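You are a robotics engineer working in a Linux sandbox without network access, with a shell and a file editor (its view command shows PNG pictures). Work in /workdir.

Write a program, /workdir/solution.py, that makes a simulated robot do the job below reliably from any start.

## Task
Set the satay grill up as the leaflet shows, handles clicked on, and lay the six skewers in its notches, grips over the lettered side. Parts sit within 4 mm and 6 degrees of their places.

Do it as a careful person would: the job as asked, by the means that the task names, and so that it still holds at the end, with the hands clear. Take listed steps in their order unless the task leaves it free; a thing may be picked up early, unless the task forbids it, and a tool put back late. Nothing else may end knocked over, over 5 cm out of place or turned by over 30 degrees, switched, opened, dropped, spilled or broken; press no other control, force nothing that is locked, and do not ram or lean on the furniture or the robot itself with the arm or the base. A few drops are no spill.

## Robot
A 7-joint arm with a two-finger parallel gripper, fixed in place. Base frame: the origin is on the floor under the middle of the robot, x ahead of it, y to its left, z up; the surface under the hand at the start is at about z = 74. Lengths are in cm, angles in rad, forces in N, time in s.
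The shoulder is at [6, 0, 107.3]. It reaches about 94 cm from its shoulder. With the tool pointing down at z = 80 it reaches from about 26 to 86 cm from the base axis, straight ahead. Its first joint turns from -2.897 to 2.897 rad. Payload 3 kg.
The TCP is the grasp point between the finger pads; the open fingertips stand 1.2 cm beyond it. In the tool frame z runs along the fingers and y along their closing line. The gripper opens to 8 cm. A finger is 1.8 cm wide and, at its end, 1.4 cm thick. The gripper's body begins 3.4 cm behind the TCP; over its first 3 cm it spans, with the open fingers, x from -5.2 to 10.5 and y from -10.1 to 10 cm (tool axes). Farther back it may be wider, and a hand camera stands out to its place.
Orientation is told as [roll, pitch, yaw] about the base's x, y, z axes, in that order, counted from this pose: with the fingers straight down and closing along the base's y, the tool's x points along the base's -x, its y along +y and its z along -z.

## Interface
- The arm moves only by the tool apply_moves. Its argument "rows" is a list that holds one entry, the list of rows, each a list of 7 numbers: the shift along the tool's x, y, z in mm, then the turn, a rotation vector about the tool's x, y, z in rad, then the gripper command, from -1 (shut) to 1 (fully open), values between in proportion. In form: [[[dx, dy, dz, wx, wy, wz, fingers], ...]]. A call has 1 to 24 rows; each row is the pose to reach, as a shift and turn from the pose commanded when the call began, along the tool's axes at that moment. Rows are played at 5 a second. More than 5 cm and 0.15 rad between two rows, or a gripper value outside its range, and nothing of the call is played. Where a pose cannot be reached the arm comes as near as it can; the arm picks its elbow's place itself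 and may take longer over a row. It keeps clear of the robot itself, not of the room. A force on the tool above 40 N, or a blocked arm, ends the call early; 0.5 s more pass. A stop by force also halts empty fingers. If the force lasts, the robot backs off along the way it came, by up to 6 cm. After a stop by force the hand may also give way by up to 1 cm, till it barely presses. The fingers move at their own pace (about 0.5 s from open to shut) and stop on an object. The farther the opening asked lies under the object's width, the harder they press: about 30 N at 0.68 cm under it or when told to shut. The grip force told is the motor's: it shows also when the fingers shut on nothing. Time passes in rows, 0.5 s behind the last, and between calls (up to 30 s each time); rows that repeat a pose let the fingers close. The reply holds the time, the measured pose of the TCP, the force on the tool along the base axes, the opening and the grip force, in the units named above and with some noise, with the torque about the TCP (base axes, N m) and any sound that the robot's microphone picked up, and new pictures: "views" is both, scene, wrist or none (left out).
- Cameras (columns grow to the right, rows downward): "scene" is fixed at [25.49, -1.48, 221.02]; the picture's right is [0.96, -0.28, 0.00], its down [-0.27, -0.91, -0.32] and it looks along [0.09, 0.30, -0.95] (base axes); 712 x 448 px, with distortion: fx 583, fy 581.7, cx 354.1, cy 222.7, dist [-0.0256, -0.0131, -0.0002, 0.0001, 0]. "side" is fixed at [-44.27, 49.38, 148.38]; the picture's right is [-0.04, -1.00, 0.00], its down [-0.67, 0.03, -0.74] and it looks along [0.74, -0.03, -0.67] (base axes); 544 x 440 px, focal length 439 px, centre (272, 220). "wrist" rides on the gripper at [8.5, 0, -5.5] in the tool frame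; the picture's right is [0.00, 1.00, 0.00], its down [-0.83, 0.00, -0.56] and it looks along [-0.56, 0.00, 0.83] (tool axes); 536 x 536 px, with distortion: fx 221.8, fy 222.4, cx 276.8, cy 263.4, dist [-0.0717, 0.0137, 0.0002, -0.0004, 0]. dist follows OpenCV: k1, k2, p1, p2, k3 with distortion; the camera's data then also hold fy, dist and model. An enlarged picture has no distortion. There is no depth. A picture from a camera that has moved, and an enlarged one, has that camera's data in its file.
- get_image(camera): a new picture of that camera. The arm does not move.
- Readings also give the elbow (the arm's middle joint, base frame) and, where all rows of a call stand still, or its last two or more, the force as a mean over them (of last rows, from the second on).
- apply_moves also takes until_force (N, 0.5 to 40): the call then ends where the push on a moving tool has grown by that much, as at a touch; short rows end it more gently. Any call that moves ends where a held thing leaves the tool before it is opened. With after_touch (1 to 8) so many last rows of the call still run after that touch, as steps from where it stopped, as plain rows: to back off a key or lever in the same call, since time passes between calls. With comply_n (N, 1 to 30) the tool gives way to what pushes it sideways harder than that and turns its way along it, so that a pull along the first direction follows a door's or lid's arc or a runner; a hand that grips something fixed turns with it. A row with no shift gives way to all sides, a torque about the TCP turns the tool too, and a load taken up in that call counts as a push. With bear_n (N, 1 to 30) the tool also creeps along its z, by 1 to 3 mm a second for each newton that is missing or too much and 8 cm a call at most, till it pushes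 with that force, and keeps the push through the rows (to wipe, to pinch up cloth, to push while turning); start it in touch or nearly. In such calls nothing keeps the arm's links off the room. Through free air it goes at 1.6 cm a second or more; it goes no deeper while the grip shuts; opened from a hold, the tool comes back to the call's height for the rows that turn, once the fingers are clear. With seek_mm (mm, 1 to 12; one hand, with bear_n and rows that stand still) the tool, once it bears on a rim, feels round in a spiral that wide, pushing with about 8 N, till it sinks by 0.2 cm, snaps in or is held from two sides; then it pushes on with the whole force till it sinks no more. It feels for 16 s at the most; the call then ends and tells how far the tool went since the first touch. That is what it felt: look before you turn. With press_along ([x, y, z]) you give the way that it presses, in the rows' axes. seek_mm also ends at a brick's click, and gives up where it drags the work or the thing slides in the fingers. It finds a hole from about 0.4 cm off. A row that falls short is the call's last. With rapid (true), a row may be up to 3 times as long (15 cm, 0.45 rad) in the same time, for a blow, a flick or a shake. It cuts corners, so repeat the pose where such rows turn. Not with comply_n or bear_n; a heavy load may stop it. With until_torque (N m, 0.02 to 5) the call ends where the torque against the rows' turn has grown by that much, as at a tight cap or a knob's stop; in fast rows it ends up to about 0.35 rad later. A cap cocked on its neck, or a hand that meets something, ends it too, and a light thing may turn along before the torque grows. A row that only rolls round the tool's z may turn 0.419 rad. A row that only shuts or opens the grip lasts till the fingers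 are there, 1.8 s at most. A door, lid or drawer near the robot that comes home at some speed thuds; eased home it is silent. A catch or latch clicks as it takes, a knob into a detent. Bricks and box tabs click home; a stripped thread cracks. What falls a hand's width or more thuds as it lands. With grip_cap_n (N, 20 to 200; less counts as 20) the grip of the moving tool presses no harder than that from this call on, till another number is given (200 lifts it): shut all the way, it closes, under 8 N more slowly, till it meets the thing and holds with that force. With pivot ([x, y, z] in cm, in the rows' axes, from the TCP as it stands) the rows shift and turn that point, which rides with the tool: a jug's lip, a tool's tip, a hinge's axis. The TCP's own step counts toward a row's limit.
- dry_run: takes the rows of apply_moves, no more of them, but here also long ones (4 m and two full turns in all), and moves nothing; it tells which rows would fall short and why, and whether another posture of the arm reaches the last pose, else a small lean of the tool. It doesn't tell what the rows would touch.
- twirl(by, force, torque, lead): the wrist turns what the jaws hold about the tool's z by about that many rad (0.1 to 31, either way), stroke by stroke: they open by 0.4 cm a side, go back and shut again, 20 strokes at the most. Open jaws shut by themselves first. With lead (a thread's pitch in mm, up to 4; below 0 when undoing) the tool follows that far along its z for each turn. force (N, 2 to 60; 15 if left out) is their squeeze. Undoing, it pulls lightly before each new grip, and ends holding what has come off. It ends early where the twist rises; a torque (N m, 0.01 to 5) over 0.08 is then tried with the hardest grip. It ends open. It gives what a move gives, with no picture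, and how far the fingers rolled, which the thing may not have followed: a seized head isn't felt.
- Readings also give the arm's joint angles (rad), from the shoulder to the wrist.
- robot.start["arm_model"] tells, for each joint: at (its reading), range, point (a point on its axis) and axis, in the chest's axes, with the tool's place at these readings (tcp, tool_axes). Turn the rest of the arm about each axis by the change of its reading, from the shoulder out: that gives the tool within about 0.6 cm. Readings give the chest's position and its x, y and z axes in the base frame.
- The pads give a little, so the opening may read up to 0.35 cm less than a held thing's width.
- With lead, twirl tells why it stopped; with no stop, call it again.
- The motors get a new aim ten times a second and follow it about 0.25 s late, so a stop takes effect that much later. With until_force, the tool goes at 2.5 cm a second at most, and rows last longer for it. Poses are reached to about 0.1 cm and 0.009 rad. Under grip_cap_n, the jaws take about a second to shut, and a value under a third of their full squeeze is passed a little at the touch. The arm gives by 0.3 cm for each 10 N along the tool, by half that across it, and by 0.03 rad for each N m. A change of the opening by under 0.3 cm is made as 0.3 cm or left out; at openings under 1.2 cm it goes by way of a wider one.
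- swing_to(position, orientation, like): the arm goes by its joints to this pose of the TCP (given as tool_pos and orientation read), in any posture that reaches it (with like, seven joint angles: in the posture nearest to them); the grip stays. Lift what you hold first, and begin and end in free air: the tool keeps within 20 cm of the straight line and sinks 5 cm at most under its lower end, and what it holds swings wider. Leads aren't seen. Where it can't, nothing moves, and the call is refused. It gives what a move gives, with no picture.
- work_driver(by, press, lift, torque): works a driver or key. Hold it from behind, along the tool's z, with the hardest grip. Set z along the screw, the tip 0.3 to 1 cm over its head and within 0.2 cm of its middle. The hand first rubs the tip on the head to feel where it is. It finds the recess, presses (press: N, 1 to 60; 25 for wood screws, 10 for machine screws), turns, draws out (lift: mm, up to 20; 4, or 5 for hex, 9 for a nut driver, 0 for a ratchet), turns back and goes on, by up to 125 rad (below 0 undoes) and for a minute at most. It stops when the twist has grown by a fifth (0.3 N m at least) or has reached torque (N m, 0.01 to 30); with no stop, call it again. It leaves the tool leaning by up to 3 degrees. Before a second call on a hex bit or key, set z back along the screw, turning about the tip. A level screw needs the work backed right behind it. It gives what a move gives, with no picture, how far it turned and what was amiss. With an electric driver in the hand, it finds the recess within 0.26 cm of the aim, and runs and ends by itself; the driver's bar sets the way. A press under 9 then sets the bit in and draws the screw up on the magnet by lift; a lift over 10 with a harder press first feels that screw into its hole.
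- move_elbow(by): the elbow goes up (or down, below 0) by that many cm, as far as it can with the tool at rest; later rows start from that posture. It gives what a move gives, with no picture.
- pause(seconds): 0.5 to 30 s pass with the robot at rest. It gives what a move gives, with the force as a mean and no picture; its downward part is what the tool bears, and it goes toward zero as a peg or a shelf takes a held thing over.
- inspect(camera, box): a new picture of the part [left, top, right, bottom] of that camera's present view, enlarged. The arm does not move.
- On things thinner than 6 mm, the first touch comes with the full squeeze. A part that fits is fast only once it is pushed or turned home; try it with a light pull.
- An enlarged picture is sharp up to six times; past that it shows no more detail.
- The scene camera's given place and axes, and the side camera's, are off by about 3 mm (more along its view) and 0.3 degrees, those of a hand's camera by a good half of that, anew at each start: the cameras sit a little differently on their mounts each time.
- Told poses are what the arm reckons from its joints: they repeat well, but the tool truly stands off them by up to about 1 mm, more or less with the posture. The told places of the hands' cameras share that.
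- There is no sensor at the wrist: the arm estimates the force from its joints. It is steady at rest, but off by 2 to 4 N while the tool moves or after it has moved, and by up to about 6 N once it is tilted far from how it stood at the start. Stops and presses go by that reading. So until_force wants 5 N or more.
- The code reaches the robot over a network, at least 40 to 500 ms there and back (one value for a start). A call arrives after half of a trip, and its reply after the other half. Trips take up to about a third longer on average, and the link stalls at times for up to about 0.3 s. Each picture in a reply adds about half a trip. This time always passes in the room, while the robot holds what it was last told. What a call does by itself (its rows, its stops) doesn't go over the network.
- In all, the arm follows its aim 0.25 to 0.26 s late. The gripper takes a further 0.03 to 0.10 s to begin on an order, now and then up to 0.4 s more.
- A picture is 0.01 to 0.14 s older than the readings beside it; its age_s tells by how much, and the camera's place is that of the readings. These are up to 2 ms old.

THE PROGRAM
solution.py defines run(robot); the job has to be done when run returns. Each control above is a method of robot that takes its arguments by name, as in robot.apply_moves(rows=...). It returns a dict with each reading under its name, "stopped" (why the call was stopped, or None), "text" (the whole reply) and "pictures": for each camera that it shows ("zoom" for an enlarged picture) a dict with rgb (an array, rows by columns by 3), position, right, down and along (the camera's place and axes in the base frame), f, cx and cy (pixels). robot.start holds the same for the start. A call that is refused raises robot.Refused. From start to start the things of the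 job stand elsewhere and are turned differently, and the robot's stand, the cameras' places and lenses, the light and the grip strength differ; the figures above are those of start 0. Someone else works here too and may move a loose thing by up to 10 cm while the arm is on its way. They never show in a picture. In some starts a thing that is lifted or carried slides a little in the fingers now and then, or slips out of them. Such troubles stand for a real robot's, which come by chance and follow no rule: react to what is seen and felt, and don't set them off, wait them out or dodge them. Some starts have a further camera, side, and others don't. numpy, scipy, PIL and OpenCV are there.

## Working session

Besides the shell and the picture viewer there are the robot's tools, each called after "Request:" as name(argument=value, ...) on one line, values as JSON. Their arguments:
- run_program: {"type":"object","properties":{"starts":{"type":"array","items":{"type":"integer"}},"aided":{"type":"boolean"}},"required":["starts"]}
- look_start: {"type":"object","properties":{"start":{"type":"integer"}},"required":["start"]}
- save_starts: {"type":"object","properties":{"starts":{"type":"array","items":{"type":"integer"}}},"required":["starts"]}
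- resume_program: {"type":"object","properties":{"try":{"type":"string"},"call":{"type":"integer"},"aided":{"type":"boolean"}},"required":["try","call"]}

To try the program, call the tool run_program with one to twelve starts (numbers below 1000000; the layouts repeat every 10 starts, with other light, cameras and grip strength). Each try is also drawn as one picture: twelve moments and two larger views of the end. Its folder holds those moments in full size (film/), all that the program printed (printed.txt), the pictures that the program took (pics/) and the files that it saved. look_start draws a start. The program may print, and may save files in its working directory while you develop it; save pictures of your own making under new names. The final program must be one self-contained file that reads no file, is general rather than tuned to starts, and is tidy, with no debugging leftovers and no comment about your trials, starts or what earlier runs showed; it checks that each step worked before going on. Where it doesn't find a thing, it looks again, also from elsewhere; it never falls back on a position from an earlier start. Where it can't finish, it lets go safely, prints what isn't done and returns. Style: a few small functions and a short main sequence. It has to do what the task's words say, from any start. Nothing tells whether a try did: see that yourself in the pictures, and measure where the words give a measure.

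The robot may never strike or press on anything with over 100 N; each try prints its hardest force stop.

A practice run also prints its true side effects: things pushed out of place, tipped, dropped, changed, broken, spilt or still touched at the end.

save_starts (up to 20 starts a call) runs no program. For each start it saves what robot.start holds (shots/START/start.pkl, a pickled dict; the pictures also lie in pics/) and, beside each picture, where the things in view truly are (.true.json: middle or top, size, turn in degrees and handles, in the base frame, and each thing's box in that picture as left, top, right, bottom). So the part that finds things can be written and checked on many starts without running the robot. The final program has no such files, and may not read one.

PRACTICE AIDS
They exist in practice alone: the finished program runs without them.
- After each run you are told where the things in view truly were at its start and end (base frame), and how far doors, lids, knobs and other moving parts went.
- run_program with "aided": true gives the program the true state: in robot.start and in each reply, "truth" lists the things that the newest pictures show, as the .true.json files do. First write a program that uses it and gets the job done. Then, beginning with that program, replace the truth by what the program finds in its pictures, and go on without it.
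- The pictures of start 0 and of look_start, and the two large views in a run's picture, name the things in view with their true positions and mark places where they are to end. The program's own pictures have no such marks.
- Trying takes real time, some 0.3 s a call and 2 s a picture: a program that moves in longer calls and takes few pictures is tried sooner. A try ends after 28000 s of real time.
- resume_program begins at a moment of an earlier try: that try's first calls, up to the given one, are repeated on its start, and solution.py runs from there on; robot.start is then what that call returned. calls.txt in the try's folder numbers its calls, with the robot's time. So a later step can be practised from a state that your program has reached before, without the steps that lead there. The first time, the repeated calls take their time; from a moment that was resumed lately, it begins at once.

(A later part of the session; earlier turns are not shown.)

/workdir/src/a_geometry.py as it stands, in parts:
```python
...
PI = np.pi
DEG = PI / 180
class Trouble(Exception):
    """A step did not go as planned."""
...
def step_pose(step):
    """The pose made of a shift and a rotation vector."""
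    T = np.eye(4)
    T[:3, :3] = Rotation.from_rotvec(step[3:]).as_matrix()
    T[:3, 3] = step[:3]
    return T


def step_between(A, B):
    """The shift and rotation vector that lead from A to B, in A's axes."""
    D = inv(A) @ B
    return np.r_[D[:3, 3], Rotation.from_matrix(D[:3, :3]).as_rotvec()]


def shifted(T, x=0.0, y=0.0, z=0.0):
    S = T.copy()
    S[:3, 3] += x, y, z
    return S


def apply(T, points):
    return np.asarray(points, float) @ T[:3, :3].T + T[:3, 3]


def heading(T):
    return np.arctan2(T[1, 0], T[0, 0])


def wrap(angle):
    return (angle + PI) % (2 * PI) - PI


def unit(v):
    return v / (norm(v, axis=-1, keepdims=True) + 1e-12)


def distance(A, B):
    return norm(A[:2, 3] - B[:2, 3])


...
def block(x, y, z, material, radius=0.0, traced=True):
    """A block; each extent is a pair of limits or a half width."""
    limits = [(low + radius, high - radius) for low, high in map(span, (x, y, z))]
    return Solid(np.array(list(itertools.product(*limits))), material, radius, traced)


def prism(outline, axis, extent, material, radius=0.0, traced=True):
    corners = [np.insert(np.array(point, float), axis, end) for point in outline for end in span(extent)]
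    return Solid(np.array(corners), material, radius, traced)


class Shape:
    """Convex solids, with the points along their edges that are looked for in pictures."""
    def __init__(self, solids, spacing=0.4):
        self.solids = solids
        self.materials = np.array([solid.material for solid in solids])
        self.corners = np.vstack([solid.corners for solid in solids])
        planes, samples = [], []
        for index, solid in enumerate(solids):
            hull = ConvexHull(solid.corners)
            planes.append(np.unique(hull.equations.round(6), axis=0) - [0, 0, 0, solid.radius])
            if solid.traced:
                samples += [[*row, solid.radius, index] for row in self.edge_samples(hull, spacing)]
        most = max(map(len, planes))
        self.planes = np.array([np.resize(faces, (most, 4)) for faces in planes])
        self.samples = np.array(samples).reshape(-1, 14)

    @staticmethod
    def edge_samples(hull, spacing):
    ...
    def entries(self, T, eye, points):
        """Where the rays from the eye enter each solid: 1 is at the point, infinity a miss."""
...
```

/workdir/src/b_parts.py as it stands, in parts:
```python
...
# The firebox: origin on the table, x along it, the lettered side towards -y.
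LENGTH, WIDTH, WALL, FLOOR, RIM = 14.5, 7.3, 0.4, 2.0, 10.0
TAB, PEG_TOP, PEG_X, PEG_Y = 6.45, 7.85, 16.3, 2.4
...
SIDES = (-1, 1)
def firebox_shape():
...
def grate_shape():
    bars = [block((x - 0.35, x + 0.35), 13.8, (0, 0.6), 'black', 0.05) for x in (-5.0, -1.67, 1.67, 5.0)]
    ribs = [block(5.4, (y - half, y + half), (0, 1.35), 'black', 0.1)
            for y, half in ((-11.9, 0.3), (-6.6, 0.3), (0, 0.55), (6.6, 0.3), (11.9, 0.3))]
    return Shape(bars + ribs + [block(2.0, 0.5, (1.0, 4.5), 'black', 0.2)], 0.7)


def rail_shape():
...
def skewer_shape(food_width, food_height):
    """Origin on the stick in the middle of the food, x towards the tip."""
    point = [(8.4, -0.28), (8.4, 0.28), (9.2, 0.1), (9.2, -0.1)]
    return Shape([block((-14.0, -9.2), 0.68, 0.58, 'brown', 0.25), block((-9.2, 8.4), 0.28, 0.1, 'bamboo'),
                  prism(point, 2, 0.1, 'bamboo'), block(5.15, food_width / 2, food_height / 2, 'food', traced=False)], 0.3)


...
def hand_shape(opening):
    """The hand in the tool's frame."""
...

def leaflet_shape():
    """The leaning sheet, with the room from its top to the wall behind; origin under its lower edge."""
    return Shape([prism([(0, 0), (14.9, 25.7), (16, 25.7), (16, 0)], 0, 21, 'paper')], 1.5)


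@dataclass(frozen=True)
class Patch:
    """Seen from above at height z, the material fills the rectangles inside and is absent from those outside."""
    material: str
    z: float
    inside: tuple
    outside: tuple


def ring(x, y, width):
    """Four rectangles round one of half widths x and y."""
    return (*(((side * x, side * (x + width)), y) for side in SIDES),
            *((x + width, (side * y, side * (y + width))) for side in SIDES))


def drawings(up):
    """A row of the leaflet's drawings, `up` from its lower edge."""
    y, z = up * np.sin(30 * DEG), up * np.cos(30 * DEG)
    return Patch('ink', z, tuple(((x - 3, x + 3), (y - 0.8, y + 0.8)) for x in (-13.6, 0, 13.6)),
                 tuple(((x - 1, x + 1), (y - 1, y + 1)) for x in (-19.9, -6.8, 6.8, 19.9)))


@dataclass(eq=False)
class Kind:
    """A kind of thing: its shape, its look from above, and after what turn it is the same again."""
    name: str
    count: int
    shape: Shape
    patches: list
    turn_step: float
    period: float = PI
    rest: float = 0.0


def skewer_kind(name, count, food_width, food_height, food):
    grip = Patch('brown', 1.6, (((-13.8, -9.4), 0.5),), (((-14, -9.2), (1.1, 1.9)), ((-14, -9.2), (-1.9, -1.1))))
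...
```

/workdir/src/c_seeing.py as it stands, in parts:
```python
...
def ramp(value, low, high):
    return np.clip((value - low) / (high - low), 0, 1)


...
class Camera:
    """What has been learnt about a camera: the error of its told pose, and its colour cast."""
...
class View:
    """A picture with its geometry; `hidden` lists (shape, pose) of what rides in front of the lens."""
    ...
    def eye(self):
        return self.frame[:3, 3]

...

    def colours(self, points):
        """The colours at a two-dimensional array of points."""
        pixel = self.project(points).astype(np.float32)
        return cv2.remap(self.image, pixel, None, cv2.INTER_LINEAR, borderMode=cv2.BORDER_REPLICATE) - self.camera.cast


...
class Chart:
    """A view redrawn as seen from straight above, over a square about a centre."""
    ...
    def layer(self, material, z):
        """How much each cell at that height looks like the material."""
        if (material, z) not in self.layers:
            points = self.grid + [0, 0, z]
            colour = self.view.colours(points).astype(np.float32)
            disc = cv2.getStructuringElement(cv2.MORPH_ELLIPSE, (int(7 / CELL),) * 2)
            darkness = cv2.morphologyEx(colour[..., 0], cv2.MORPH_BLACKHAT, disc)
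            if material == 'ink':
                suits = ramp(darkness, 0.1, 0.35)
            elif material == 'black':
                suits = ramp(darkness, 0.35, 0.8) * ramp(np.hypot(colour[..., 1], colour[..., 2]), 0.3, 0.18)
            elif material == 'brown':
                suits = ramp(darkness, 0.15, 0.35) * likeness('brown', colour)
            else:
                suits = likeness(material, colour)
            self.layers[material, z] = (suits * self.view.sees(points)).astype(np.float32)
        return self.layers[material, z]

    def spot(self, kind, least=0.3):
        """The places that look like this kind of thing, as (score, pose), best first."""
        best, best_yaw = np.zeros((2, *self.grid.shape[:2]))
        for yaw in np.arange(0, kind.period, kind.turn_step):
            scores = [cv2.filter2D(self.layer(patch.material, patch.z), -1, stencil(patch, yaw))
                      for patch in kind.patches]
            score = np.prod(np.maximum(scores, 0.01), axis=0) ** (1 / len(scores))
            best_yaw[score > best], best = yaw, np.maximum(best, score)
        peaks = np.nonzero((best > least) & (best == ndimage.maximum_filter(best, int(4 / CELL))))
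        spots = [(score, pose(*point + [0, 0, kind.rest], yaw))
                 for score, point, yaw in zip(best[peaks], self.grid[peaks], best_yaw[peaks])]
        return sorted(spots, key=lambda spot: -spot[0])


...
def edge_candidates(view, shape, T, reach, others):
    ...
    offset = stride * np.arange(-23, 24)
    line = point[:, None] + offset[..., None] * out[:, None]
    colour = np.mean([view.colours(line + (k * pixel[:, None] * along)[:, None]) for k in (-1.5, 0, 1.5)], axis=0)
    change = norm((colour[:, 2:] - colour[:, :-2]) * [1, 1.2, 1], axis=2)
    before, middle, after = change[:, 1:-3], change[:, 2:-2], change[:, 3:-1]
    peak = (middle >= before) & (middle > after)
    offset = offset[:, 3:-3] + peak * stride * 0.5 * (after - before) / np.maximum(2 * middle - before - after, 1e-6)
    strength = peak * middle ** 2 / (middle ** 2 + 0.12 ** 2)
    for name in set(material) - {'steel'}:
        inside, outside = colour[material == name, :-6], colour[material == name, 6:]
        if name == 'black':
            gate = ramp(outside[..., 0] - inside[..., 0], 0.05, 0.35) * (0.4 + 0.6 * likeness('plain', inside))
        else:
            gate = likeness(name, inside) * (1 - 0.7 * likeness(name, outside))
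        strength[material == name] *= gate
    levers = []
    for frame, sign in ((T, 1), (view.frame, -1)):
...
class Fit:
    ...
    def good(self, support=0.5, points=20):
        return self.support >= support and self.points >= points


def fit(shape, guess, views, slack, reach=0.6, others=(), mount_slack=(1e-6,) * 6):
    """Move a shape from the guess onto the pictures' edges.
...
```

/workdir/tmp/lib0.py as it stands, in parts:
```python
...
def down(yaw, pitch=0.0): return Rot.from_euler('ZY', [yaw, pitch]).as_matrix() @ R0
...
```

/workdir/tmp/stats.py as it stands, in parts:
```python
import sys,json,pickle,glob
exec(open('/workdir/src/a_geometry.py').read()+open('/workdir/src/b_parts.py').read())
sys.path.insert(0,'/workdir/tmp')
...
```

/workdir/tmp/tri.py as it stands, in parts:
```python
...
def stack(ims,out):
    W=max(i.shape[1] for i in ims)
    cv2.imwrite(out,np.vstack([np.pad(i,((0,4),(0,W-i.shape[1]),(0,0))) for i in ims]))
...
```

View /workdir/tmp/a.png

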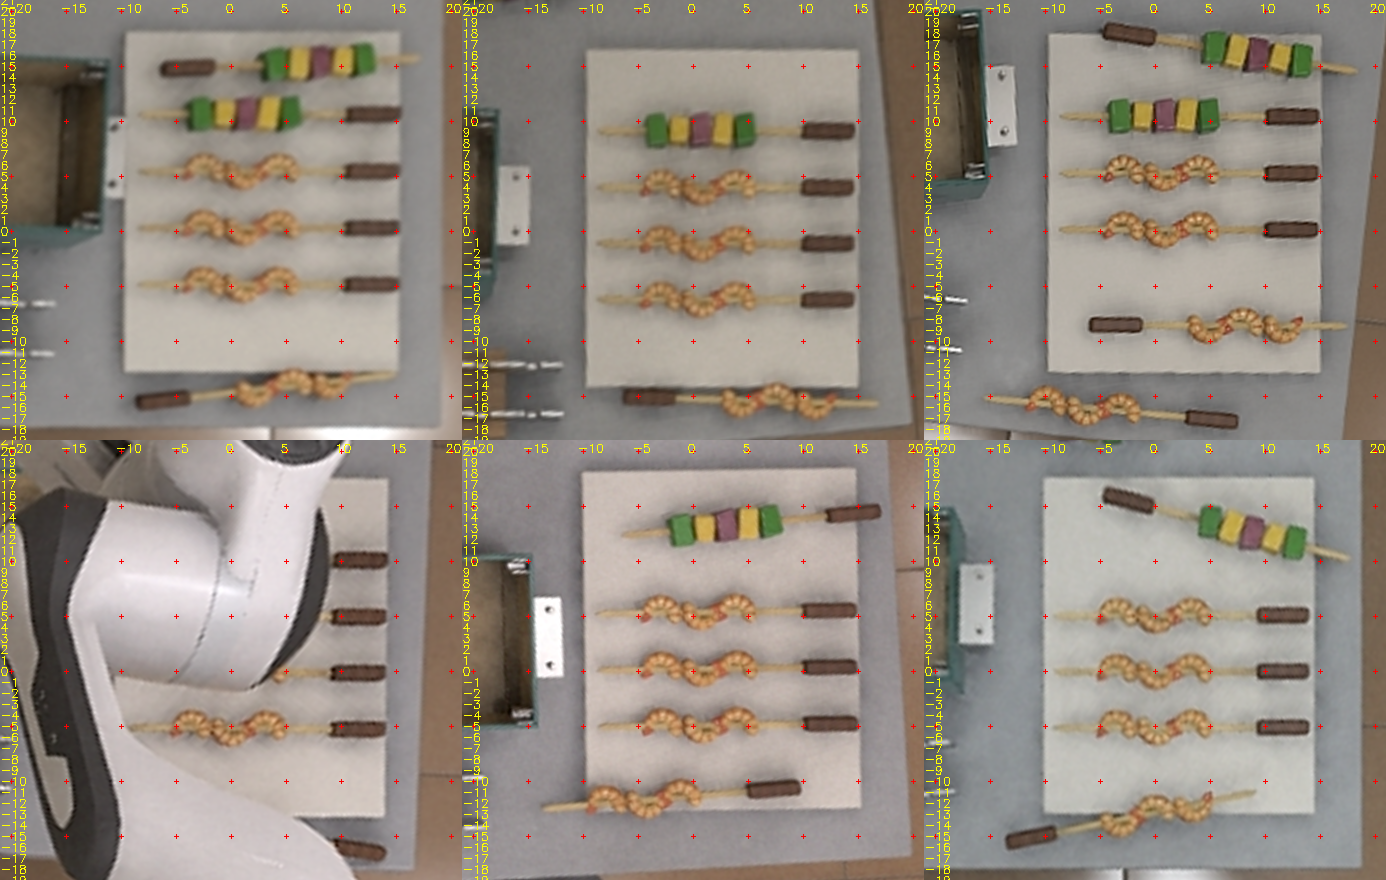

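```bash
cd /workdir; python3 - <<'EOF'
s=open('src/a_geometry.py').read()
s=s.replace("""def wrap(angle):""","""def level(T):
    return pose(*T[:3, 3], heading(T))


def wrap(angle):""")
s=s.replace("""        planes, samples = [], []
        for index, solid in enumerate(solids):
            hull = ConvexHull(solid.corners)
""","""        planes, samples, skin = [], [], []
        for index, solid in enumerate(solids):
            hull = ConvexHull(solid.corners)
            for a, b in {pair for face in hull.simplices for pair in itertools.combinations(sorted(face), 2)}:
                skin.append(np.linspace(*hull.points[[a, b]], int(norm(hull.points[a] - hull.points[b]) / 0.9) + 2))
""")
s=s.replace("""        self.samples = np.array(samples).reshape(-1, 14)
""","""        self.samples = np.array(samples).reshape(-1, 14)
        self.skin = np.unique(np.vstack(skin).round(1), axis=0)
""")
open('src/a_geometry.py','w').write(s)

s=open('src/b_parts.py').read()
i=s.index('def leaflet_shape')
s=s[:i]+'''def leaflet_shape():
    """The leaning sheet and the wall behind it; origin under the sheet's lower edge."""
    return Shape([prism([(0, 0), (14.9, 25.7), (16, 25.7), (16, 0)], 0, 21, 'paper'),
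                  block(70, (16, 30), (0, 27), 'paper', traced=False)], 1.5)


def log_shape():
    return Shape([prism([(1.95 * np.cos(a), 1.7 + 1.95 * np.sin(a)) for a in np.arange(6) * PI / 3], 0, 4.25, 'black')], 0.3)


def handle_shape():
    return Shape([block(4.2, 1.1, (0, 1.35), 'brown'), block(4.2, 1.1, (1.3, 2.4), 'brown', 0.25)], 0.25)


def stand_shape():
    return Shape([block(9.1, 4.2, (0, 0.5), 'wood'), *(block((side * 7.1, side * 9.1), 4.2, (0, 1.5), 'wood') for side in SIDES)])


@dataclass(frozen=True)
class Patch:
    """Seen from above at height z, the material fills the rectangles inside and is absent from those outside."""
    material: str
    z: float
    inside: tuple
    outside: tuple


def ring(x, y, width):
    """Four rectangles round one of half widths x and y."""
    return (*(((side * x, side * (x + width)), y) for side in SIDES),
            *((x + width, (side * y, side * (y + width))) for side in SIDES))


def stripes(places, half_width, y):
    return tuple(((x - half_width, x + half_width), y) for x in places)


def leaflet_patches():
    """Three rows of drawings and the title."""
    rows = [Patch('ink', 1.73 * y, stripes((-13.6, 0, 13.6), 3, (y - 0.8, y + 0.8)),
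                  stripes((-19.9, -6.8, 6.8, 19.9), 1, (y - 1, y + 1))) for y in (2.35, 6.5, 10.8)]
    return rows + [Patch('ink', 24.3, stripes([-11.5], 8.5, (13.7, 14.4)), stripes([9.5], 9.5, (13.7, 14.4)))]


def skewer_patches(food):
    return [Patch('brown', 1.6, stripes([-11.6], 2.2, 0.5), (((-14, -9.2), (1.1, 1.9)), ((-14, -9.2), (-1.9, -1.1)))),
            Patch('food', 1.8, ((5, 1.2),), ((8, (2.0, 2.6)), (8, (-2.6, -2.0)), *stripes((-6.4, 6.4), 0.6, 2))),
            Patch(food, 1.8, stripes((-3.75, 3.75), 1.25, 1.2), ())]


@dataclass(frozen=True)
class Hold:
    """How a part is pinched across its y: its width, its top, the fingertips' height, and the choices along its x."""
    width: float
    top: float
    tips: float
    along: tuple = (0.0,)
    pitches: tuple = (0.0,)


@dataclass(eq=False)
class Kind:
    """A kind of thing; it looks the same again after a turn by `period`, and its origin rests `rest` above its support."""
    name: str
    count: int
    shape: Shape
    patches: list
    hold: Hold = None
    period: float = PI
    rest: float = 0.0


SKEWER_HOLD = Hold(1.36, 0.58, -0.5, (-11.6, -10.3, -12.9), (0.0, -15 * DEG, 15 * DEG, -30 * DEG))
FIREBOX = Kind('firebox', 1, firebox_shape(), [Patch('wood', RIM, ((13.8, 6.6),), ring(14.4, 7.2, 1.2))])
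LEAFLET = Kind('leaflet', 1, leaflet_shape(), leaflet_patches(), period=2 * PI)
BOARD = Kind('board', 1, Shape([block(12.3, 15.3, (0, 0.8), 'white')], 0.8),
             [Patch('white', 0.8, ring(10.8, 13.8, 1.2), ring(12.7, 15.7, 1.2))])
STAND = Kind('rail stand', 1, stand_shape(), [Patch('wood', 0.8, ((8.8, 3.9),), ring(9.8, 4.9, 1.5))], Hold(8.4, 0.5, 0.0))
HANDLE = Kind('handle', 2, handle_shape(), [Patch('brown', 1.3, ((4.0, 1.0),), ring(4.8, 1.9, 1.0))],
              Hold(2.2, 2.4, 1.8, (0.0, -2.0, 2.0)))
GRATE = Kind('grate', 1, grate_shape(),
             [Patch('black', 0.5, stripes((-5.0, -1.67, 1.67, 5.0), 0.35, 13.5), stripes((-6.7, -3.33, 0, 3.33, 6.7), 0.5, 13.5))],
             Hold(1.0, 4.5, 2.8))
LOG = Kind('log', 4, log_shape(), [Patch('black', 1.8, ((4.0, 1.6),), ring(4.9, 2.5, 0.8))],
           Hold(3.9, 3.4, 1.2, (0.0, -3.3, 3.3)))
RAIL = Kind('rail', 2, rail_shape(), [], Hold(0.3, 3.6, 2.3))
SHRIMP = Kind('shrimp skewer', 4, skewer_shape(3.3, 1.4), skewer_patches('orange'), SKEWER_HOLD, 2 * PI, 0.65)
VEGETABLE = Kind('vegetable skewer', 2, skewer_shape(2.9, 1.7), skewer_patches('green'), SKEWER_HOLD, 2 * PI, 0.75)
'''
open('src/b_parts.py','w').write(s)

s=open('src/c_seeing.py').read()
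s=s.replace("""            elif material == 'black':
                suits""","""            elif material == 'white':
                backdrop = colour[..., 0] + darkness
                suits = ramp(backdrop - cv2.blur(backdrop, disc.shape), 0, 0.05)
            elif material == 'black':
                suits""")
s=s.replace("""        for yaw in np.arange(0, kind.period, kind.turn_step):
""","""        turns = int(kind.period * min(np.ptp(kind.shape.corners[:, :2], axis=0).max(), 22) / 1.4)
        for yaw in np.arange(turns) * kind.period / turns:
""")
s=s.replace("np.maximum(scores, 0.01)","np.maximum(scores, 0.03)")
s=s.replace("for name in set(material) - {'steel'}:","for name in set(material) - {'steel', 'paper', 'white'}:")
s=s.replace("""    def colours(self, points):""","""    def clear_to(self, point, others):
        \"\"\"Whether nothing that is known stands between the lens and a point.\"\"\"
        return all(shape.entries(T, self.eye, [point]).min() > 1 for shape, T in [*self.hidden, *others])

    def colours(self, points):""")
open('src/c_seeing.py','w').write(s)
EOF
cat > src/d_arm.py <<'EOF'


# ---------------------------------------------------------------- the arm

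DOWN = np.diag([-1.0, 1.0, -1.0, 1.0])
FINGERTIP = 1.2
TWIST_MIDDLE, TWIST_RANGE = 0.78, 2.65
WRIST_BALL = 7.5 * unit(np.array(list(itertools.product(np.linspace(-1, 1, 7), np.linspace(-1, 1, 7), [-0.6]))))


def tool_at(x, y, z, yaw=0.0, pitch=0.0, roll=0.0):
    """A tool pose; at zero angles it points down, with the camera on its -x side."""
    return pose(x, y, z, yaw, pitch, roll) @ DOWN


def tips_at(x, y, z, yaw=0.0, pitch=0.0):
    """The tool pose that has the lowest edge of the fingertips at a point."""
    T = tool_at(0, 0, 0, yaw, pitch)
    return shifted(T, *([x, y, z] - apply(T, [0.9 * np.sign(-pitch), 0, FINGERTIP])))


class Arm:
    def __init__(self, robot):
        self.robot, self.reply = robot, robot.start
        self.shoulder = np.array(robot.start['chest position']) + robot.start['arm_model']['point'][1]
        self.cameras = {name: Camera() for name in robot.start['pictures']}
        self.asked_opening = self.opening

    @property
    def tool(self):
        return tool_at(*self.reply['tool_pos'], *self.reply['orientation'][::-1])

    @property
    def opening(self):
        return self.reply['opening']

    def wrist(self, T):
        inwards = unit(apply(inv(T), self.shoulder)[:2])
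        return apply(T, [*(8.8 * inwards), -20.7])

    def reaches(self, T):
        """Whether the wrist stays well inside its range of distance and twist."""
        x, y, _ = apply(inv(T), self.shoulder)
        return 21.5 < norm(self.wrist(T) - self.shoulder) < 71.0 and abs(wrap(np.arctan2(y, x) - TWIST_MIDDLE)) < TWIST_RANGE

    def polar(self, T):
        """A pose as bearing and radius from the shoulder, height, twist and lean."""
        x, y, _ = T[:3, 3] - self.shoulder
        bearing = np.arctan2(y, x)
        turn = Rotation.from_matrix((pose(yaw=-bearing) @ T @ DOWN)[:3, :3])
        twist = TWIST_MIDDLE + wrap(2 * np.arctan2(*turn.as_quat()[2:]) - TWIST_MIDDLE)
        lean = (turn * Rotation.from_euler('z', -twist)).as_rotvec()
        return np.array([bearing, np.hypot(x, y), T[2, 3], twist, *lean[:2]])

    def from_polar(self, bearing, radius, z, twist=0.0, *lean):
        lean = lean or (0.0, 0.0)
        return pose(*self.shoulder[:2], z, bearing) @ step_pose([radius, 0, 0, *lean, 0]) @ tool_at(0, 0, 0, twist)

    def arc(self, A, B):
        """Poses from A to B, going round the shoulder."""
        start, change = self.polar(A), self.polar(B) - self.polar(A)
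        turn = np.hypot(change[0] + change[3], norm(change[4:]))
        count = int(max(np.hypot(change[0] * (start[1] + max(change[1], 0)), norm(change[1:3])) / 3, turn / 0.11)) + 1
        return [self.from_polar(*(start + change * i / count)) for i in range(count + 1)]

    @staticmethod
    def line(A, B, pace):
        """Poses from A to B, at most `pace` cm apart."""
        step = step_between(A, B)
        count = int(np.ceil(max(norm(step[:3]) / pace, norm(step[3:]) / min(0.12, 0.08 * pace), 1)))
        return [A @ step_pose(step * (i + 1) / count) for i in range(count)]

    def follow(self, path, **options):
        """Play a list of poses; returns whether it ran to its end."""
        fingers = float(np.clip(self.asked_opening / 4 - 1, -1, 1))
        for first in range(0, len(path), 24):
            tool = self.tool
            rows = [[*(step_between(tool, T) * [10, 10, 10, 1, 1, 1]).tolist(), fingers] for T in path[first:first + 24]]
            self.reply = self.robot.apply_moves(rows=[rows], **options)
            note_reply(self.reply, path[first:first + 24][-1])  #DEV
            if self.reply['stopped'] or norm(step_between(self.tool, path[first:first + 24][-1])[:3]) > 1.5:
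                return False
        return True

    def move(self, T, pace=2.5, **options):
        return self.follow(self.line(self.tool, T, pace), **options)

    def settle(self, T):
        """Go to a pose close by, and trim away what the arm falls short of it."""
        for _ in range(3):
            error = step_between(self.tool, T)
            if norm(error[:3]) < 0.06 and norm(error[3:]) < 0.006:
                break
            self.move(T, 1.0)

    def rise(self, height, pace=2.0):
        return self.move(shifted(self.tool, z=height), pace)

    def set_opening(self, opening):
        self.asked_opening = opening
        self.follow([self.tool] * 2)

    def look(self, name='wrist'):
        picture = self.robot.get_image(camera=name)['pictures'][name]
        note_picture(self, name)  #DEV
        return View(picture, self.cameras[name], [(hand_shape(round(self.opening, 1)), self.tool)])
EOF
cat > src/e_bench.py <<'EOF'


# ---------------------------------------------------------------- what stands where

@dataclass(eq=False)
class Thing:
    """A thing at a place, which is counted from its holder if it stands in one."""
    kind: Kind
    place: np.ndarray
    holder: 'Thing' = None

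    @property
    def pose(self):
        return self.holder.pose @ self.place if self.holder else self.place

    def put(self, T, holder=None):
        self.place, self.holder = inv(holder.pose) @ T if holder else T, holder

    @property
    def grip_point(self):
        """The middle of the top of the piece that it is held by."""
        return apply(self.pose, [self.kind.hold.along[0], 0, self.kind.hold.top])


class Ground:
    """The height of the table and of the things on it, cell by cell."""
    CELL, CELLS = 0.2, 800

    def __init__(self, centre, things):
        self.origin = centre[:2] - self.CELL * self.CELLS / 2
        self.tops = {0: np.full((self.CELLS,) * 2, centre[2], np.float32)}
        for thing in things:
            for solid, planes in zip(thing.kind.shape.solids, thing.kind.shape.planes):
                self.stamp(apply(thing.pose, solid.corners), planes @ inv(thing.pose))

    def cells(self, points):
        return np.clip(np.round((points[..., :2] - self.origin) / self.CELL).astype(int), 0, self.CELLS - 1)

    def stamp(self, corners, planes):
        low, high = self.cells(corners.min(axis=0) - 0.5), self.cells(corners.max(axis=0) + 0.5)
        x, y = (self.origin[i] + self.CELL * np.arange(low[i], high[i]) for i in (0, 1))
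        top, bottom = np.inf, -np.inf
        for nx, ny, nz, offset in planes:
            z = (0.08 * np.hypot(nx, ny) - offset - nx * x[:, None] - ny * y) / (nz or 1e-9)
            top, bottom = (np.minimum(top, z), bottom) if nz >= 0 else (top, np.maximum(bottom, z))
        patch = self.tops[0][low[0]:high[0], low[1]:high[1]]
        patch[:] = np.where((top >= bottom) & (top > patch), top, patch)

    def height(self, points, berth=0):
        """The greatest height within `berth` of each point."""
        if berth not in self.tops:
            disc = cv2.getStructuringElement(cv2.MORPH_ELLIPSE, (2 * round(berth / self.CELL) + 1,) * 2)
            self.tops[berth] = cv2.dilate(self.tops[0], disc)
        return self.tops[berth][tuple(np.moveaxis(self.cells(points), -1, 0))]

    def overlap(self, points, berth):
        """How far the points would have to rise to be clear."""
        return (self.height(points, berth) - points[:, 2]).max()


class Bench:
    """The arm, and what it knows about the things before it."""

    def __init__(self, robot):
        self.arm = Arm(robot)
        self.things, self.box, self.held, self.grip, self.table = [], None, None, None, None
        self.centre = np.array([*self.arm.tool[:2, 3], TABLE])

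    def loose(self, kind):
        return [thing for thing in self.things if thing.kind is kind and thing.holder is not self.box]

    def ground(self, *without):
        return Ground(self.centre, [thing for thing in self.things if thing not in (self.held, *without)])

    def neighbours(self, thing):
        return [(other.kind.shape, other.pose) for other in self.things
                if other is not thing and other.kind is not LEAFLET and distance(other.pose, thing.pose) < 35]

    def hand_overlap(self, T, opening, ground):
        """How far the hand would have to rise to be clear."""
        skin = hand_shape(round(opening, 1)).skin
        fingers, body = apply(T, skin[skin[:, 2] > -3.3]), apply(T, skin[(skin[:, 2] <= -3.3) & (skin[:, 2] > -11)])
        return max(ground.overlap(fingers, 0.2) - 0.2, ground.overlap(np.vstack([body, self.arm.wrist(T) + WRIST_BALL]), 0.8) + 0.3)

    def travel(self, T):
        """Go to a pose: straight up, round the shoulder no higher than is needed, and straight down."""
        arm, ground = self.arm, self.ground()
        load = hand_shape(round(max(arm.opening, arm.asked_opening), 1)).skin
        if self.held:
            load = np.vstack([load, apply(inv(self.grip), self.held.kind.shape.skin)])
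        path = arm.arc(arm.tool, T)
        z = [P[2, 3] + max(0, 1.5 + ground.overlap(np.vstack([apply(P, load), arm.wrist(P) + WRIST_BALL]), 2.0)) for P in path]
        z = ndimage.maximum_filter1d(z, 3)
        z = np.minimum(np.maximum.accumulate(z), np.maximum.accumulate(z[::-1])[::-1])
        path = [shifted(P, z=height - P[2, 3]) for P, height in zip(path, z)]
        legs = [[P for A, B in zip(path, path[1:]) for P in arm.line(A, B, 3.5)]]
        legs = [arm.line(arm.tool, path[0], 2.0)] + legs + [arm.line(path[-1], T, 2.0)]
        for leg in legs:
            if norm(step_between(arm.tool, leg[-1])) > 0.3 and not arm.follow(leg):
                raise Trouble('the arm was stopped on its way')

    # ------------------------------------------------------------ finding the firebox

    def find_box(self):
        """Spot the firebox, from other places if need be, then measure it from all four sides."""
        arm = self.arm
        bearing, _, z = arm.polar(arm.tool)[:3]
        for turn in (0, -0.7, 0.7, -1.3, 1.3):
            if turn:
                self.travel(arm.from_polar(np.clip(bearing + turn, -1.8, 1.8), 45, max(z, TABLE + 34)))
            spots = [spot for name in ('scene', 'wrist') for spot in Chart(arm.look(name), self.centre, 70).spot(FIREBOX, 0.75)]
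            if spots:
                self.box = Thing(FIREBOX, max(spots, key=lambda spot: spot[0])[1])
                self.things, self.centre = [self.box], self.box.pose[:3, 3].copy()
                return
        raise Trouble('the firebox was not found')

    def measure_box(self):
        """Fit the firebox and the hand camera's mount together; returns the views taken."""
        arm, box, views = self.arm, self.box, []
        bearing = arm.polar(box.pose)[0]
        for twist, height in ((-1.5, 26), (0, 20), (1.5, 26), (3.1, 21)):
            self.travel(tool_at(*self.centre + [0, 0, height], bearing + twist) @ pose(9))
            views.append(arm.look())
        spots = Chart(views[0], self.centre, 30).spot(FIREBOX)[:1]
        found = max((fit(FIREBOX.shape, T, views, [2, 2, 0.1, 1e-4, 1e-4, 0.1], 1.6) for T in [box.pose, *(T for _, T in spots)]),
                    key=lambda found: found.support)
        found = fit(FIREBOX.shape, found.pose, views, [1, 1, 0.5, 1e-4, 1e-4, 0.1], 0.8, mount_slack=[0.2] * 3 + [0.004] * 3)
        note('box', found, FIREBOX, six(arm.cameras['wrist'].mount))  #DEV
        if not found.good():
            raise Trouble('the firebox could not be measured')
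        box.put(max((found.pose, found.pose @ pose(yaw=PI)), key=lambda T: lettering(T, views)))
        note('lettering', lettering(box.pose, views), lettering(box.pose @ pose(yaw=PI), views))  #DEV
        self.centre = box.pose[:3, 3].copy()
        return views

    def refit_box(self, view):
        found = fit(FIREBOX.shape, self.box.pose, [view], [0.2, 0.2, 0.03, 1e-4, 1e-4, 0.005], 0.5, self.neighbours(self.box))
        note('refit box', found, FIREBOX)  #DEV
        if found.good(0.35):
            self.box.put(found.pose)
        return found.good(0.35)

    # ------------------------------------------------------------ finding the loose things

    def survey(self, kinds, views=(), height=36):
        """Look over the table from two places, and list anew the loose things of these kinds."""
        arm, views = self.arm, list(views)
        bearing = arm.polar(self.box.pose)[0]
        for turn in sorted((-0.6, 0.6), key=lambda turn: abs(bearing + turn - arm.polar(arm.tool)[0])):
            self.travel(arm.from_polar(bearing + turn, 46, self.centre[2] + height))
            views += [arm.look('scene'), arm.look()]
        self.take_stock(kinds, views)

    def take_stock(self, kinds, views):
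        charts = [Chart(view, self.centre, min(65, 1.8 * (view.eye[2] - self.centre[2]))) for view in views]
        for kind in kinds:
            gone = self.loose(kind)
            self.things = [thing for thing in self.things if thing not in gone and thing.holder not in gone]
            missing = kind.count - sum(thing.kind is kind for thing in self.things)
            for T in agreed([(score, T, chart.view) for chart in charts for score, T in self.sightings(kind, chart)])[:missing]:
                self.things.append(Thing(kind, T))
                self.rest(self.things[-1])
                note('seen', Fit(self.things[-1].pose, 0, 0), kind)  #DEV
                if kind is STAND:
                    rails = RAIL.count - sum(thing.kind is RAIL for thing in self.things)
                    self.things += [Thing(RAIL, pose(0, 2.2 * side, 0.5), self.things[-1]) for side in SIDES if rails]

    def sightings(self, kind, chart):
        """Spots that are neither behind the firebox or leaflet nor under the robot."""
        screens = [(thing.kind.shape, thing.pose) for thing in self.things
                   if thing.kind in (FIREBOX, LEAFLET) and thing.kind is not kind]
        return [(score, T) for score, T in chart.spot(kind)
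                if self.arm.polar(T)[1] > 20 and chart.view.clear_to(T[:3, 3] + [0, 0, 2.5], screens)]

    def rest(self, thing):
        """Set a skewer's height by what its grip lies on."""
        if thing.kind.rest:
            under = Ground(self.centre, self.loose(BOARD)).height(thing.grip_point)
            thing.put(shifted(thing.pose, z=under + thing.kind.rest - thing.pose[2, 3]))

    def refit(self, thing, views, reach, guess=None):
        """Fit a thing near its place; only skewers and what is in the firebox can lie askew."""
        askew = thing.kind.rest or thing.holder is self.box
        slack = [1, 1, 0.5, 0.15, 0.03, 0.1] if askew else [1, 1, 0.05, 0.005, 0.005, 0.1]
        return fit(thing.kind.shape, thing.pose if guess is None else guess, views, slack, reach, self.neighbours(thing))

    def locate(self, thing, view):
        """Find a thing in a close view, at its place or near it; returns whether it is there."""
        guesses = [thing.pose]
        if thing.holder and thing.holder is not self.box:
            self.locate(thing.holder, view)
            guesses = [thing.pose @ pose(x) for x in (0, -1, 1)]
        elif not thing.holder:
            twins = [other for other in self.loose(thing.kind) if other is not thing]
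            for _, T in self.sightings(thing.kind, Chart(view, [*thing.pose[:2, 3], self.centre[2]], 26))[:3]:
                if distance(T, thing.pose) < 14 and all(distance(T, other.pose) > 3 for other in twins):
                    turn = thing.kind.period * round(wrap(heading(thing.pose) - heading(T)) / thing.kind.period)
                    guesses.append(pose(*T[:2, 3], thing.pose[2, 3], heading(T) + turn))
        found = max((self.refit(thing, [view], 1.0, T) for T in guesses), key=lambda found: found.support * min(found.points, 40))
        note('locate', found, thing.kind)  #DEV
        if found.good(0.55):
            thing.put(found.pose, thing.holder)
        return found.good(0.55)


def agreed(sightings):
    """The places where different viewpoints see the same thing, best first."""
    places = []
    for _, T, _ in sorted(sightings, key=lambda sighting: sighting[2].eye[2] / 400 - sighting[0]):
        if all(distance(T, other) > 3.5 for _, other in places):
            scores = {tuple(view.eye.round()): score for score, U, view in sorted(sightings, key=lambda sighting: sighting[0])
                      if distance(T, U) < 2.5}
            places.append((sum(score ** 2 for score in scores.values()), T))
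    note('scores', np.sort([score for score, _ in places])[::-1][:6])  #DEV
    return [T for score, T in sorted(places, key=lambda place: -place[0]) if score > 0.45]


def lettering(box, views):
    """How much print there is on the firebox's -y wall."""
    view = min(views, key=lambda view: apply(inv(box), view.eye)[1])
    x, z = np.meshgrid(np.arange(-10, 10, 0.1), np.arange(3.2, 8.8, 0.2))
    light = view.colours(apply(box, np.stack([x, np.full_like(x, -WIDTH), z], -1)))[..., 0]
    return np.std(light - ndimage.uniform_filter1d(light, 30, axis=1))
EOF
sed -i 's/^LENGTH, WIDTH, WALL/TABLE = 74.0\nLENGTH, WIDTH, WALL/' src/b_parts.py
cat > tmp/devtail.py <<'EOF'


np.set_printoptions(precision=2, suppress=True, linewidth=200)
DEV = {'truth': {}, 'calls': 0, 'time': 0}
def six(T):
    r = Rotation.from_matrix(T[:3, :3]).as_euler('xyz', degrees=True)
    return np.r_[T[:3, 3], r[::-1]].round(2) + 0.0
def true_pose(t):
    n = t['name']; x, y, z = t['centre']; a = t['yaw'] * DEG
    if 'firebox' in n: return FIREBOX, pose(x, y, z - 5.1, a)
    if 'grate' in n: return GRATE, pose(x, y, z - 2.25, a + PI / 2)
    if 'log' in n: return LOG, pose(x, y, z - 1.7, a + PI / 2)
    if 'handle' in n: return HANDLE, pose(x, y, z - 1.2, a + PI / 2)
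    if 'rail' in n: return RAIL, pose(x, y, z - 1.8, a)
    if 'skewer' in n: return (SHRIMP if 'shrimp' in n else VEGETABLE), pose(x, y, z, a + PI / 2) @ pose(2.4)
    return None, None
def note(*items):
    out = []
    for i, item in enumerate(items):
        if isinstance(item, Fit):
            out.append(f'{six(item.pose)} s={item.support:.2f} n={item.points}')
            if i + 1 < len(items) and isinstance(items[i + 1], Kind):
                kind = items[i + 1]
                near = [(T, t) for t in DEV['truth'] for k, T in [true_pose(t)] if k is kind]
                if near:
                    T, t = min(near, key=lambda p: distance(p[0], item.pose))
                    e = six(inv(T) @ level(item.pose))[:4]
                    e[3] = (e[3] + kind.period / DEG / 2) % (kind.period / DEG) - kind.period / DEG / 2
                    out.append(f"err={e.round(1) + 0.0}" + (f" tilt={t['tilt']}" if t.get('tilt') else ''))
        elif isinstance(item, Kind): out.append(item.name)
        elif isinstance(item, np.ndarray) and item.shape == (4, 4): out.append(str(six(item)))
        elif isinstance(item, (float, np.floating)): out.append(f'{item:.3f}')
        else: out.append(str(item))
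    print(f"[{DEV['calls']} {DEV['time']:.0f}s]", ' '.join(' '.join(out).split()))
def note_reply(reply, goal):
    DEV['calls'] += 1; DEV['time'] = reply['time']
    extra = [line for line in reply['text'].split('\n') if line.split(':')[0] not in reply and not line.startswith('stops so far')]
    tool = tool_at(*reply['tool_pos'], *reply['orientation'][::-1]); err = step_between(goal, tool)
    if reply['stopped'] or reply.get('heard') or extra or norm(err[:3]) > 0.4 or norm(err[3:]) > 0.04:
        note('  reply', reply['stopped'] or '', reply.get('heard', ''), ' | '.join(extra)[:170], 'at', tool, 'off', err, 'F', reply['force'], 'q', np.array(reply['joint angles']))
def note_picture(arm, name):
    DEV['calls'] += 1
EOF
cat > tmp/exp3.py <<'EOF'
def run(robot):
    bench=Bench(robot)
    DEV['truth']=robot.start.get('truth',[])
    bench.arm.asked_opening=8
    bench.find_box(); note('first',Fit(bench.box.pose,0,0),FIREBOX)
    views=bench.measure_box(); note('final',Fit(bench.box.pose,0,0),FIREBOX, heading(bench.box.pose)/DEG)
    bench.survey([LEAFLET,BOARD,STAND,GRATE,HANDLE,LOG,SHRIMP,VEGETABLE],views)
    import time; print('cpu',time.process_time())
EOF
cat src/[a-y]_*.py tmp/devtail.py tmp/exp3.py > solution.py; python3 -c "
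import solution"
```

```text
(no output)
```

Request:
run_program(starts=[0,9], aided=true)

```text
start 0: the program ran to its end; ended at 32 s after 22 calls; force stops 0; side effects: none; picture: runs/010_start0/film.png
truly, at the start (base frame, cm): grill firebox middle [39.8, 41.1, 79.1], turned -46.0 degrees; fire grate middle [20.2, 57.0, 76.2], turned 46.0 degrees; charcoal log middle [9.3, 65.1, 75.7], turned 103.0 degrees; charcoal log middle [36.2, 80.6, 75.7], turned 87.0 degrees; charcoal log middle [12.3, 75.1, 75.7], turned -147.0 degrees; charcoal log middle [23.5, 80.1, 75.7], turned 25.0 degrees; notched rail middle [27.5, 29.0, 76.3], turned -41.0 degrees; notched rail middle [30.4, 32.3, 76.3], turned -41.0 degrees; shrimp skewer middle [47.5, 7.2, 75.4], turned -123.0 degrees; vegetable skewer middle [72.4, 19.7, 75.6], turned -150.0 degrees; shrimp skewer middle [56.6, 9.7, 75.5], turned 45.0 degrees; shrimp skewer middle [60.2, 13.3, 75.5], turned 45.0 degrees; vegetable skewer middle [67.7, 38.6, 74.8], turned -143.0 degrees; shrimp skewer middle [63.8, 16.9, 75.5], turned 45.0 degrees; grill handle middle [-5.2, 65.8, 75.2], turned -88.0 degrees; grill handle middle [3.4, 53.8, 75.2], turned 150.0 degrees
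truly, at the end (base frame, cm): grill firebox middle [39.8, 41.1, 79.1], turned -46.0 degrees; fire grate middle [20.2, 57.0, 76.2], turned 46.0 degrees; charcoal log middle [9.3, 65.1, 75.7], turned 103.0 degrees; charcoal log middle [36.2, 80.6, 75.7], turned 87.0 degrees; charcoal log middle [12.3, 75.1, 75.7], turned -147.0 degrees; charcoal log middle [23.5, 80.1, 75.7], turned 25.0 degrees; notched rail middle [27.5, 29.0, 76.3], turned -41.0 degrees; notched rail middle [30.4, 32.3, 76.3], turned -41.0 degrees; shrimp skewer middle [47.5, 7.2, 75.4], turned -123.0 degrees; vegetable skewer middle [72.4, 19.7, 75.6], turned -150.0 degrees; shrimp skewer middle [56.6, 9.7, 75.5], turned 45.0 degrees; shrimp skewer middle [60.2, 13.3, 75.5], turned 45.0 degrees; vegetable skewer middle [67.7, 38.6, 74.8], turned -143.0 degrees; shrimp skewer middle [63.8, 16.9, 75.5], turned 45.0 degrees; grill handle middle [-5.2, 65.8, 75.2], turned -88.0 degrees; grill handle middle [3.4, 53.8, 75.2], turned 150.0 degrees
[2 0s] first [ 39.77 41.09 74. 135.92 0. 0. ] s=0.00 n=0 err=[0. 0. 0. 1.9] firebox
[14 17s] box [ 39.77 41.13 73.85 134.34 0. 0. ] s=0.73 n=1323 err=[ 0. 0. -0.2 0.3] firebox [ 0.03 -0.03 -0.04 0.02 0.06 0.15]
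[14 17s] lettering 0.138 0.031
[14 17s] final [ 39.77 41.13 73.85 -45.66 0. 0. ] s=0.00 n=0 err=[ 0. 0. -0.2 0.3] firebox -45.659
[22 32s] scores [1. 0.65 0.41 0.38 0.35 0.33]
[22 32s] seen [ 56.37 59.33 73.85 -40.41 0. 0. ] s=0.00 n=0 leaflet
[22 32s] scores [1.19 0.5 0.14 0.12 0.11 0.1 ]
[22 32s] seen [ 61.57 15.33 73.85 135.92 0. 0. ] s=0.00 n=0 board
[22 32s] scores [4.06 0.53 0.36 0.36 0.29 0.23]
[22 32s] seen [ 28.77 30.53 73.85 139.5 0. 0. ] s=0.00 n=0 rail stand
[22 32s] scores [1.04 0.65 0.55 0.39 0.26 0.15]
[22 32s] seen [ 18.77 55.33 73.85 135.92 0. 0. ] s=0.00 n=0 err=[-0.1 2.2 -0.1 -0.1] grate
[22 32s] scores [2.79 2.65 1.53 1.15 1.04 0.99]
[22 32s] seen [-5.23 65.73 73.85 0. 0. 0. ] s=0.00 n=0 err=[ 0. -0.1 -0.2 -2. ] handle
[22 32s] seen [ 3.17 53.73 73.85 60. 0. 0. ] s=0.00 n=0 err=[ 0.2 -0.2 -0.2 0. ] handle
[22 32s] scores [2.38 1.4 1.33 1.32 1.27 1.15]
[22 32s] seen [ 9.17 64.93 73.85 9.47 0. 0. ] s=0.00 n=0 err=[ 0.2 0.1 -0.2 -3.5] log
[22 32s] seen [35.97 80.93 73.85 0. 0. 0. ] s=0.00 n=0 err=[ 0.2 -0.3 -0.2 3. ] log
[22 32s] seen [ 22.42 82.59 73.85 113.68 0. 0. ] s=0.00 n=0 err=[ 2.7 -0.1 -0.2 -1.3] log
[22 32s] seen [ 10.82 77.39 73.85 123.16 0. 0. ] s=0.00 n=0 err=[-2.7 0. -0.2 0.2] log
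[22 32s] scores [2.2 2.02 1.49 1.22 0.35 0.28]
[22 32s] seen [ 55.37 11.93 75.3 132.24 0. 0. ] s=0.00 n=0 err=[ 0. -0.7 -0.2 -2.8] shrimp skewer
[22 32s] seen [ 58.37 14.93 75.3 135.92 0. 0. ] s=0.00 n=0 err=[ 0. 0.1 -0.2 0.9] shrimp skewer
[22 32s] seen [ 61.97 18.53 75.3 135.92 0. 0. ] s=0.00 n=0 err=[ 0. 0.1 -0.2 0.9] shrimp skewer
[22 32s] seen [ 49.17 5.33 74.5 -36.73 0. 0. ] s=0.00 n=0 err=[ 0. -0.7 -0.9 -3.7] tilt=15 shrimp skewer
[22 32s] scores [2.92 2.01]
[22 32s] seen [ 68.21 37.17 74.6 -51.43 0. 0. ] s=0.00 n=0 err=[-1. -0.5 -0.2 1.6] vegetable skewer
[22 32s] seen [ 73.57 17.73 75.4 -58.78 0. 0. ] s=0.00 n=0 err=[-0.1 0. -0.2 1.2] vegetable skewer
cpu 72.34807176

start 9: the program ran to its end; ended at 37 s after 22 calls; force stops 0; side effects: none; picture: runs/010_start9/film.png
truly, at the start (base frame, cm): grill firebox middle [39.6, 45.7, 79.1], turned 137.0 degrees; fire grate middle [15.9, 58.4, 76.2], turned 41.0 degrees; charcoal log middle [-11.6, 60.9, 75.7], turned 38.0 degrees; charcoal log middle [-1.9, 75.0, 75.7], turned 41.0 degrees; charcoal log middle [35.2, 78.9, 75.7], turned 78.0 degrees; charcoal log middle [17.1, 80.9, 75.7], turned -49.0 degrees; notched rail middle [23.8, 24.9, 76.3], turned -44.0 degrees; notched rail middle [26.9, 28.0, 76.3], turned -44.0 degrees; shrimp skewer middle [46.9, 5.8, 75.5], turned 45.0 degrees; vegetable skewer middle [61.2, 20.3, 75.6], turned 45.0 degrees; shrimp skewer middle [50.5, 9.4, 75.5], turned 45.0 degrees; shrimp skewer middle [54.0, 13.0, 75.5], turned 45.0 degrees; vegetable skewer middle [75.8, 29.5, 74.9], turned 101.0 degrees; shrimp skewer middle [57.6, 16.7, 75.5], turned 45.0 degrees; grill handle middle [6.2, 63.3, 75.2], turned 143.0 degrees; grill handle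 middle [21.5, 41.7, 75.2], turned -137.0 degrees
truly, at the end (base frame, cm): grill firebox middle [39.6, 45.7, 79.1], turned 137.0 degrees; fire grate middle [15.9, 58.4, 76.2], turned 41.0 degrees; charcoal log middle [-11.6, 60.9, 75.7], turned 38.0 degrees; charcoal log middle [-1.9, 75.0, 75.7], turned 41.0 degrees; charcoal log middle [35.2, 78.9, 75.7], turned 78.0 degrees; charcoal log middle [17.1, 80.9, 75.7], turned -49.0 degrees; notched rail middle [23.8, 24.9, 76.3], turned -44.0 degrees; notched rail middle [26.9, 28.0, 76.3], turned -44.0 degrees; shrimp skewer middle [46.9, 5.8, 75.5], turned 45.0 degrees; vegetable skewer middle [61.2, 20.3, 75.6], turned 45.0 degrees; shrimp skewer middle [50.5, 9.4, 75.5], turned 45.0 degrees; shrimp skewer middle [54.0, 13.0, 75.5], turned 45.0 degrees; vegetable skewer middle [75.8, 29.5, 74.9], turned 101.0 degrees; shrimp skewer middle [57.6, 16.7, 75.5], turned 45.0 degrees; grill handle middle [6.2, 63.3, 75.2], turned 143.0 degrees; grill handle middle [21.5, 41.7, 75.2], turned -137.0 degrees
[2 0s] first [ 39.95 45.64 74. 135.92 0. 0. ] s=0.00 n=0 err=[-0.3 -0.2 0. -1.1] firebox
[14 21s] box [ 39.61 45.72 74.07 136.69 0. 0. ] s=0.64 n=1319 err=[ 0. 0. 0.1 -0.3] firebox [0.01 0.06 0.04 0. 0.02 0.09]
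[14 21s] lettering 0.081 0.016
[14 21s] final [ 39.61 45.72 74.07 136.69 0. 0. ] s=0.00 n=0 err=[ 0. 0. 0.1 -0.3] firebox 136.692
[22 36s] scores [0.75 0.27 0.26 0.2 0.2 0.19]
[22 36s] seen [ 52.61 55.12 74.07 -44.08 0. 0. ] s=0.00 n=0 leaflet
[22 36s] scores [0.97 0.24 0.13 0.13 0.12 0.11]
[22 36s] seen [ 55.41 15.12 74.07 135.92 0. 0. ] s=0.00 n=0 board
[22 36s] scores [3.37 0.33 0.3 0.27 0.27 0.25]
[22 36s] seen [ 25.55 26.06 74.07 135. 0. 0. ] s=0.00 n=0 rail stand
[22 36s] scores [0.97 0.49 0.38 0.29 0.12 0.12]
[22 36s] seen [ 15.81 58.32 74.07 132.24 0. 0. ] s=0.00 n=0 err=[0. 0.1 0.1 1.2] grate
[22 36s] scores [5.22 2.42 1.05 0.92 0.66 0.66]
[22 36s] seen [ 21.55 41.26 74.07 130. 0. 0. ] s=0.00 n=0 err=[ 0.4 -0.3 0.1 -3. ] handle
[22 36s] seen [ 6.21 63.52 74.07 50. 0. 0. ] s=0.00 n=0 err=[-0.2 -0.1 0.1 -3. ] handle
[22 36s] scores [1.64 1.59 1.56 0.89 0.66 0.66]
[22 36s] seen [16.61 80.32 74.07 47.37 0. 0. ] s=0.00 n=0 err=[-0.8 -0.1 0.1 6.4] log
[22 36s] seen [-11.39 60.72 74.07 132.63 0. 0. ] s=0.00 n=0 err=[-0.3 -0.1 0.1 4.6] log
[22 36s] seen [ 35.41 79.12 74.07 170.53 0. 0. ] s=0.00 n=0 err=[-0.2 -0.3 0.1 2.5] log
[22 36s] seen [-8.05 59.26 74.07 0. 0. 0. ] s=0.00 n=0 err=[-3.5 -1.8 0.1 52. ] log
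[22 36s] scores [2.25 2.09 1.36 1.06 0.46 0.39]
[22 36s] seen [ 52.75 15.26 75.52 132.24 0. 0. ] s=0.00 n=0 err=[ 0.1 -0.7 0. -2.8] shrimp skewer
[22 36s] seen [ 56.35 18.86 75.52 132.24 0. 0. ] s=0.00 n=0 err=[ 0. -0.6 0. -2.8] shrimp skewer
[22 36s] seen [ 48.61 11.12 75.52 135.92 0. 0. ] s=0.00 n=0 err=[0.2 0.1 0. 0.9] shrimp skewer
[22 36s] seen [ 45.41 7.92 75.52 132.24 0. 0. ] s=0.00 n=0 err=[ 0.2 -0.4 0. -2.8] shrimp skewer
[22 36s] scores [2.77 2.25 0.11]
[22 36s] seen [ 72.68 29.19 74.82 -168.98 0. 0. ] s=0.00 n=0 err=[ 0.7 -0.3 -0.1 0. ] vegetable skewer
[22 36s] seen [ 59.41 21.92 75.62 135.92 0. 0. ] s=0.00 n=0 err=[0. 0.1 0. 0.9] vegetable skewer
cpu 70.946998643
```

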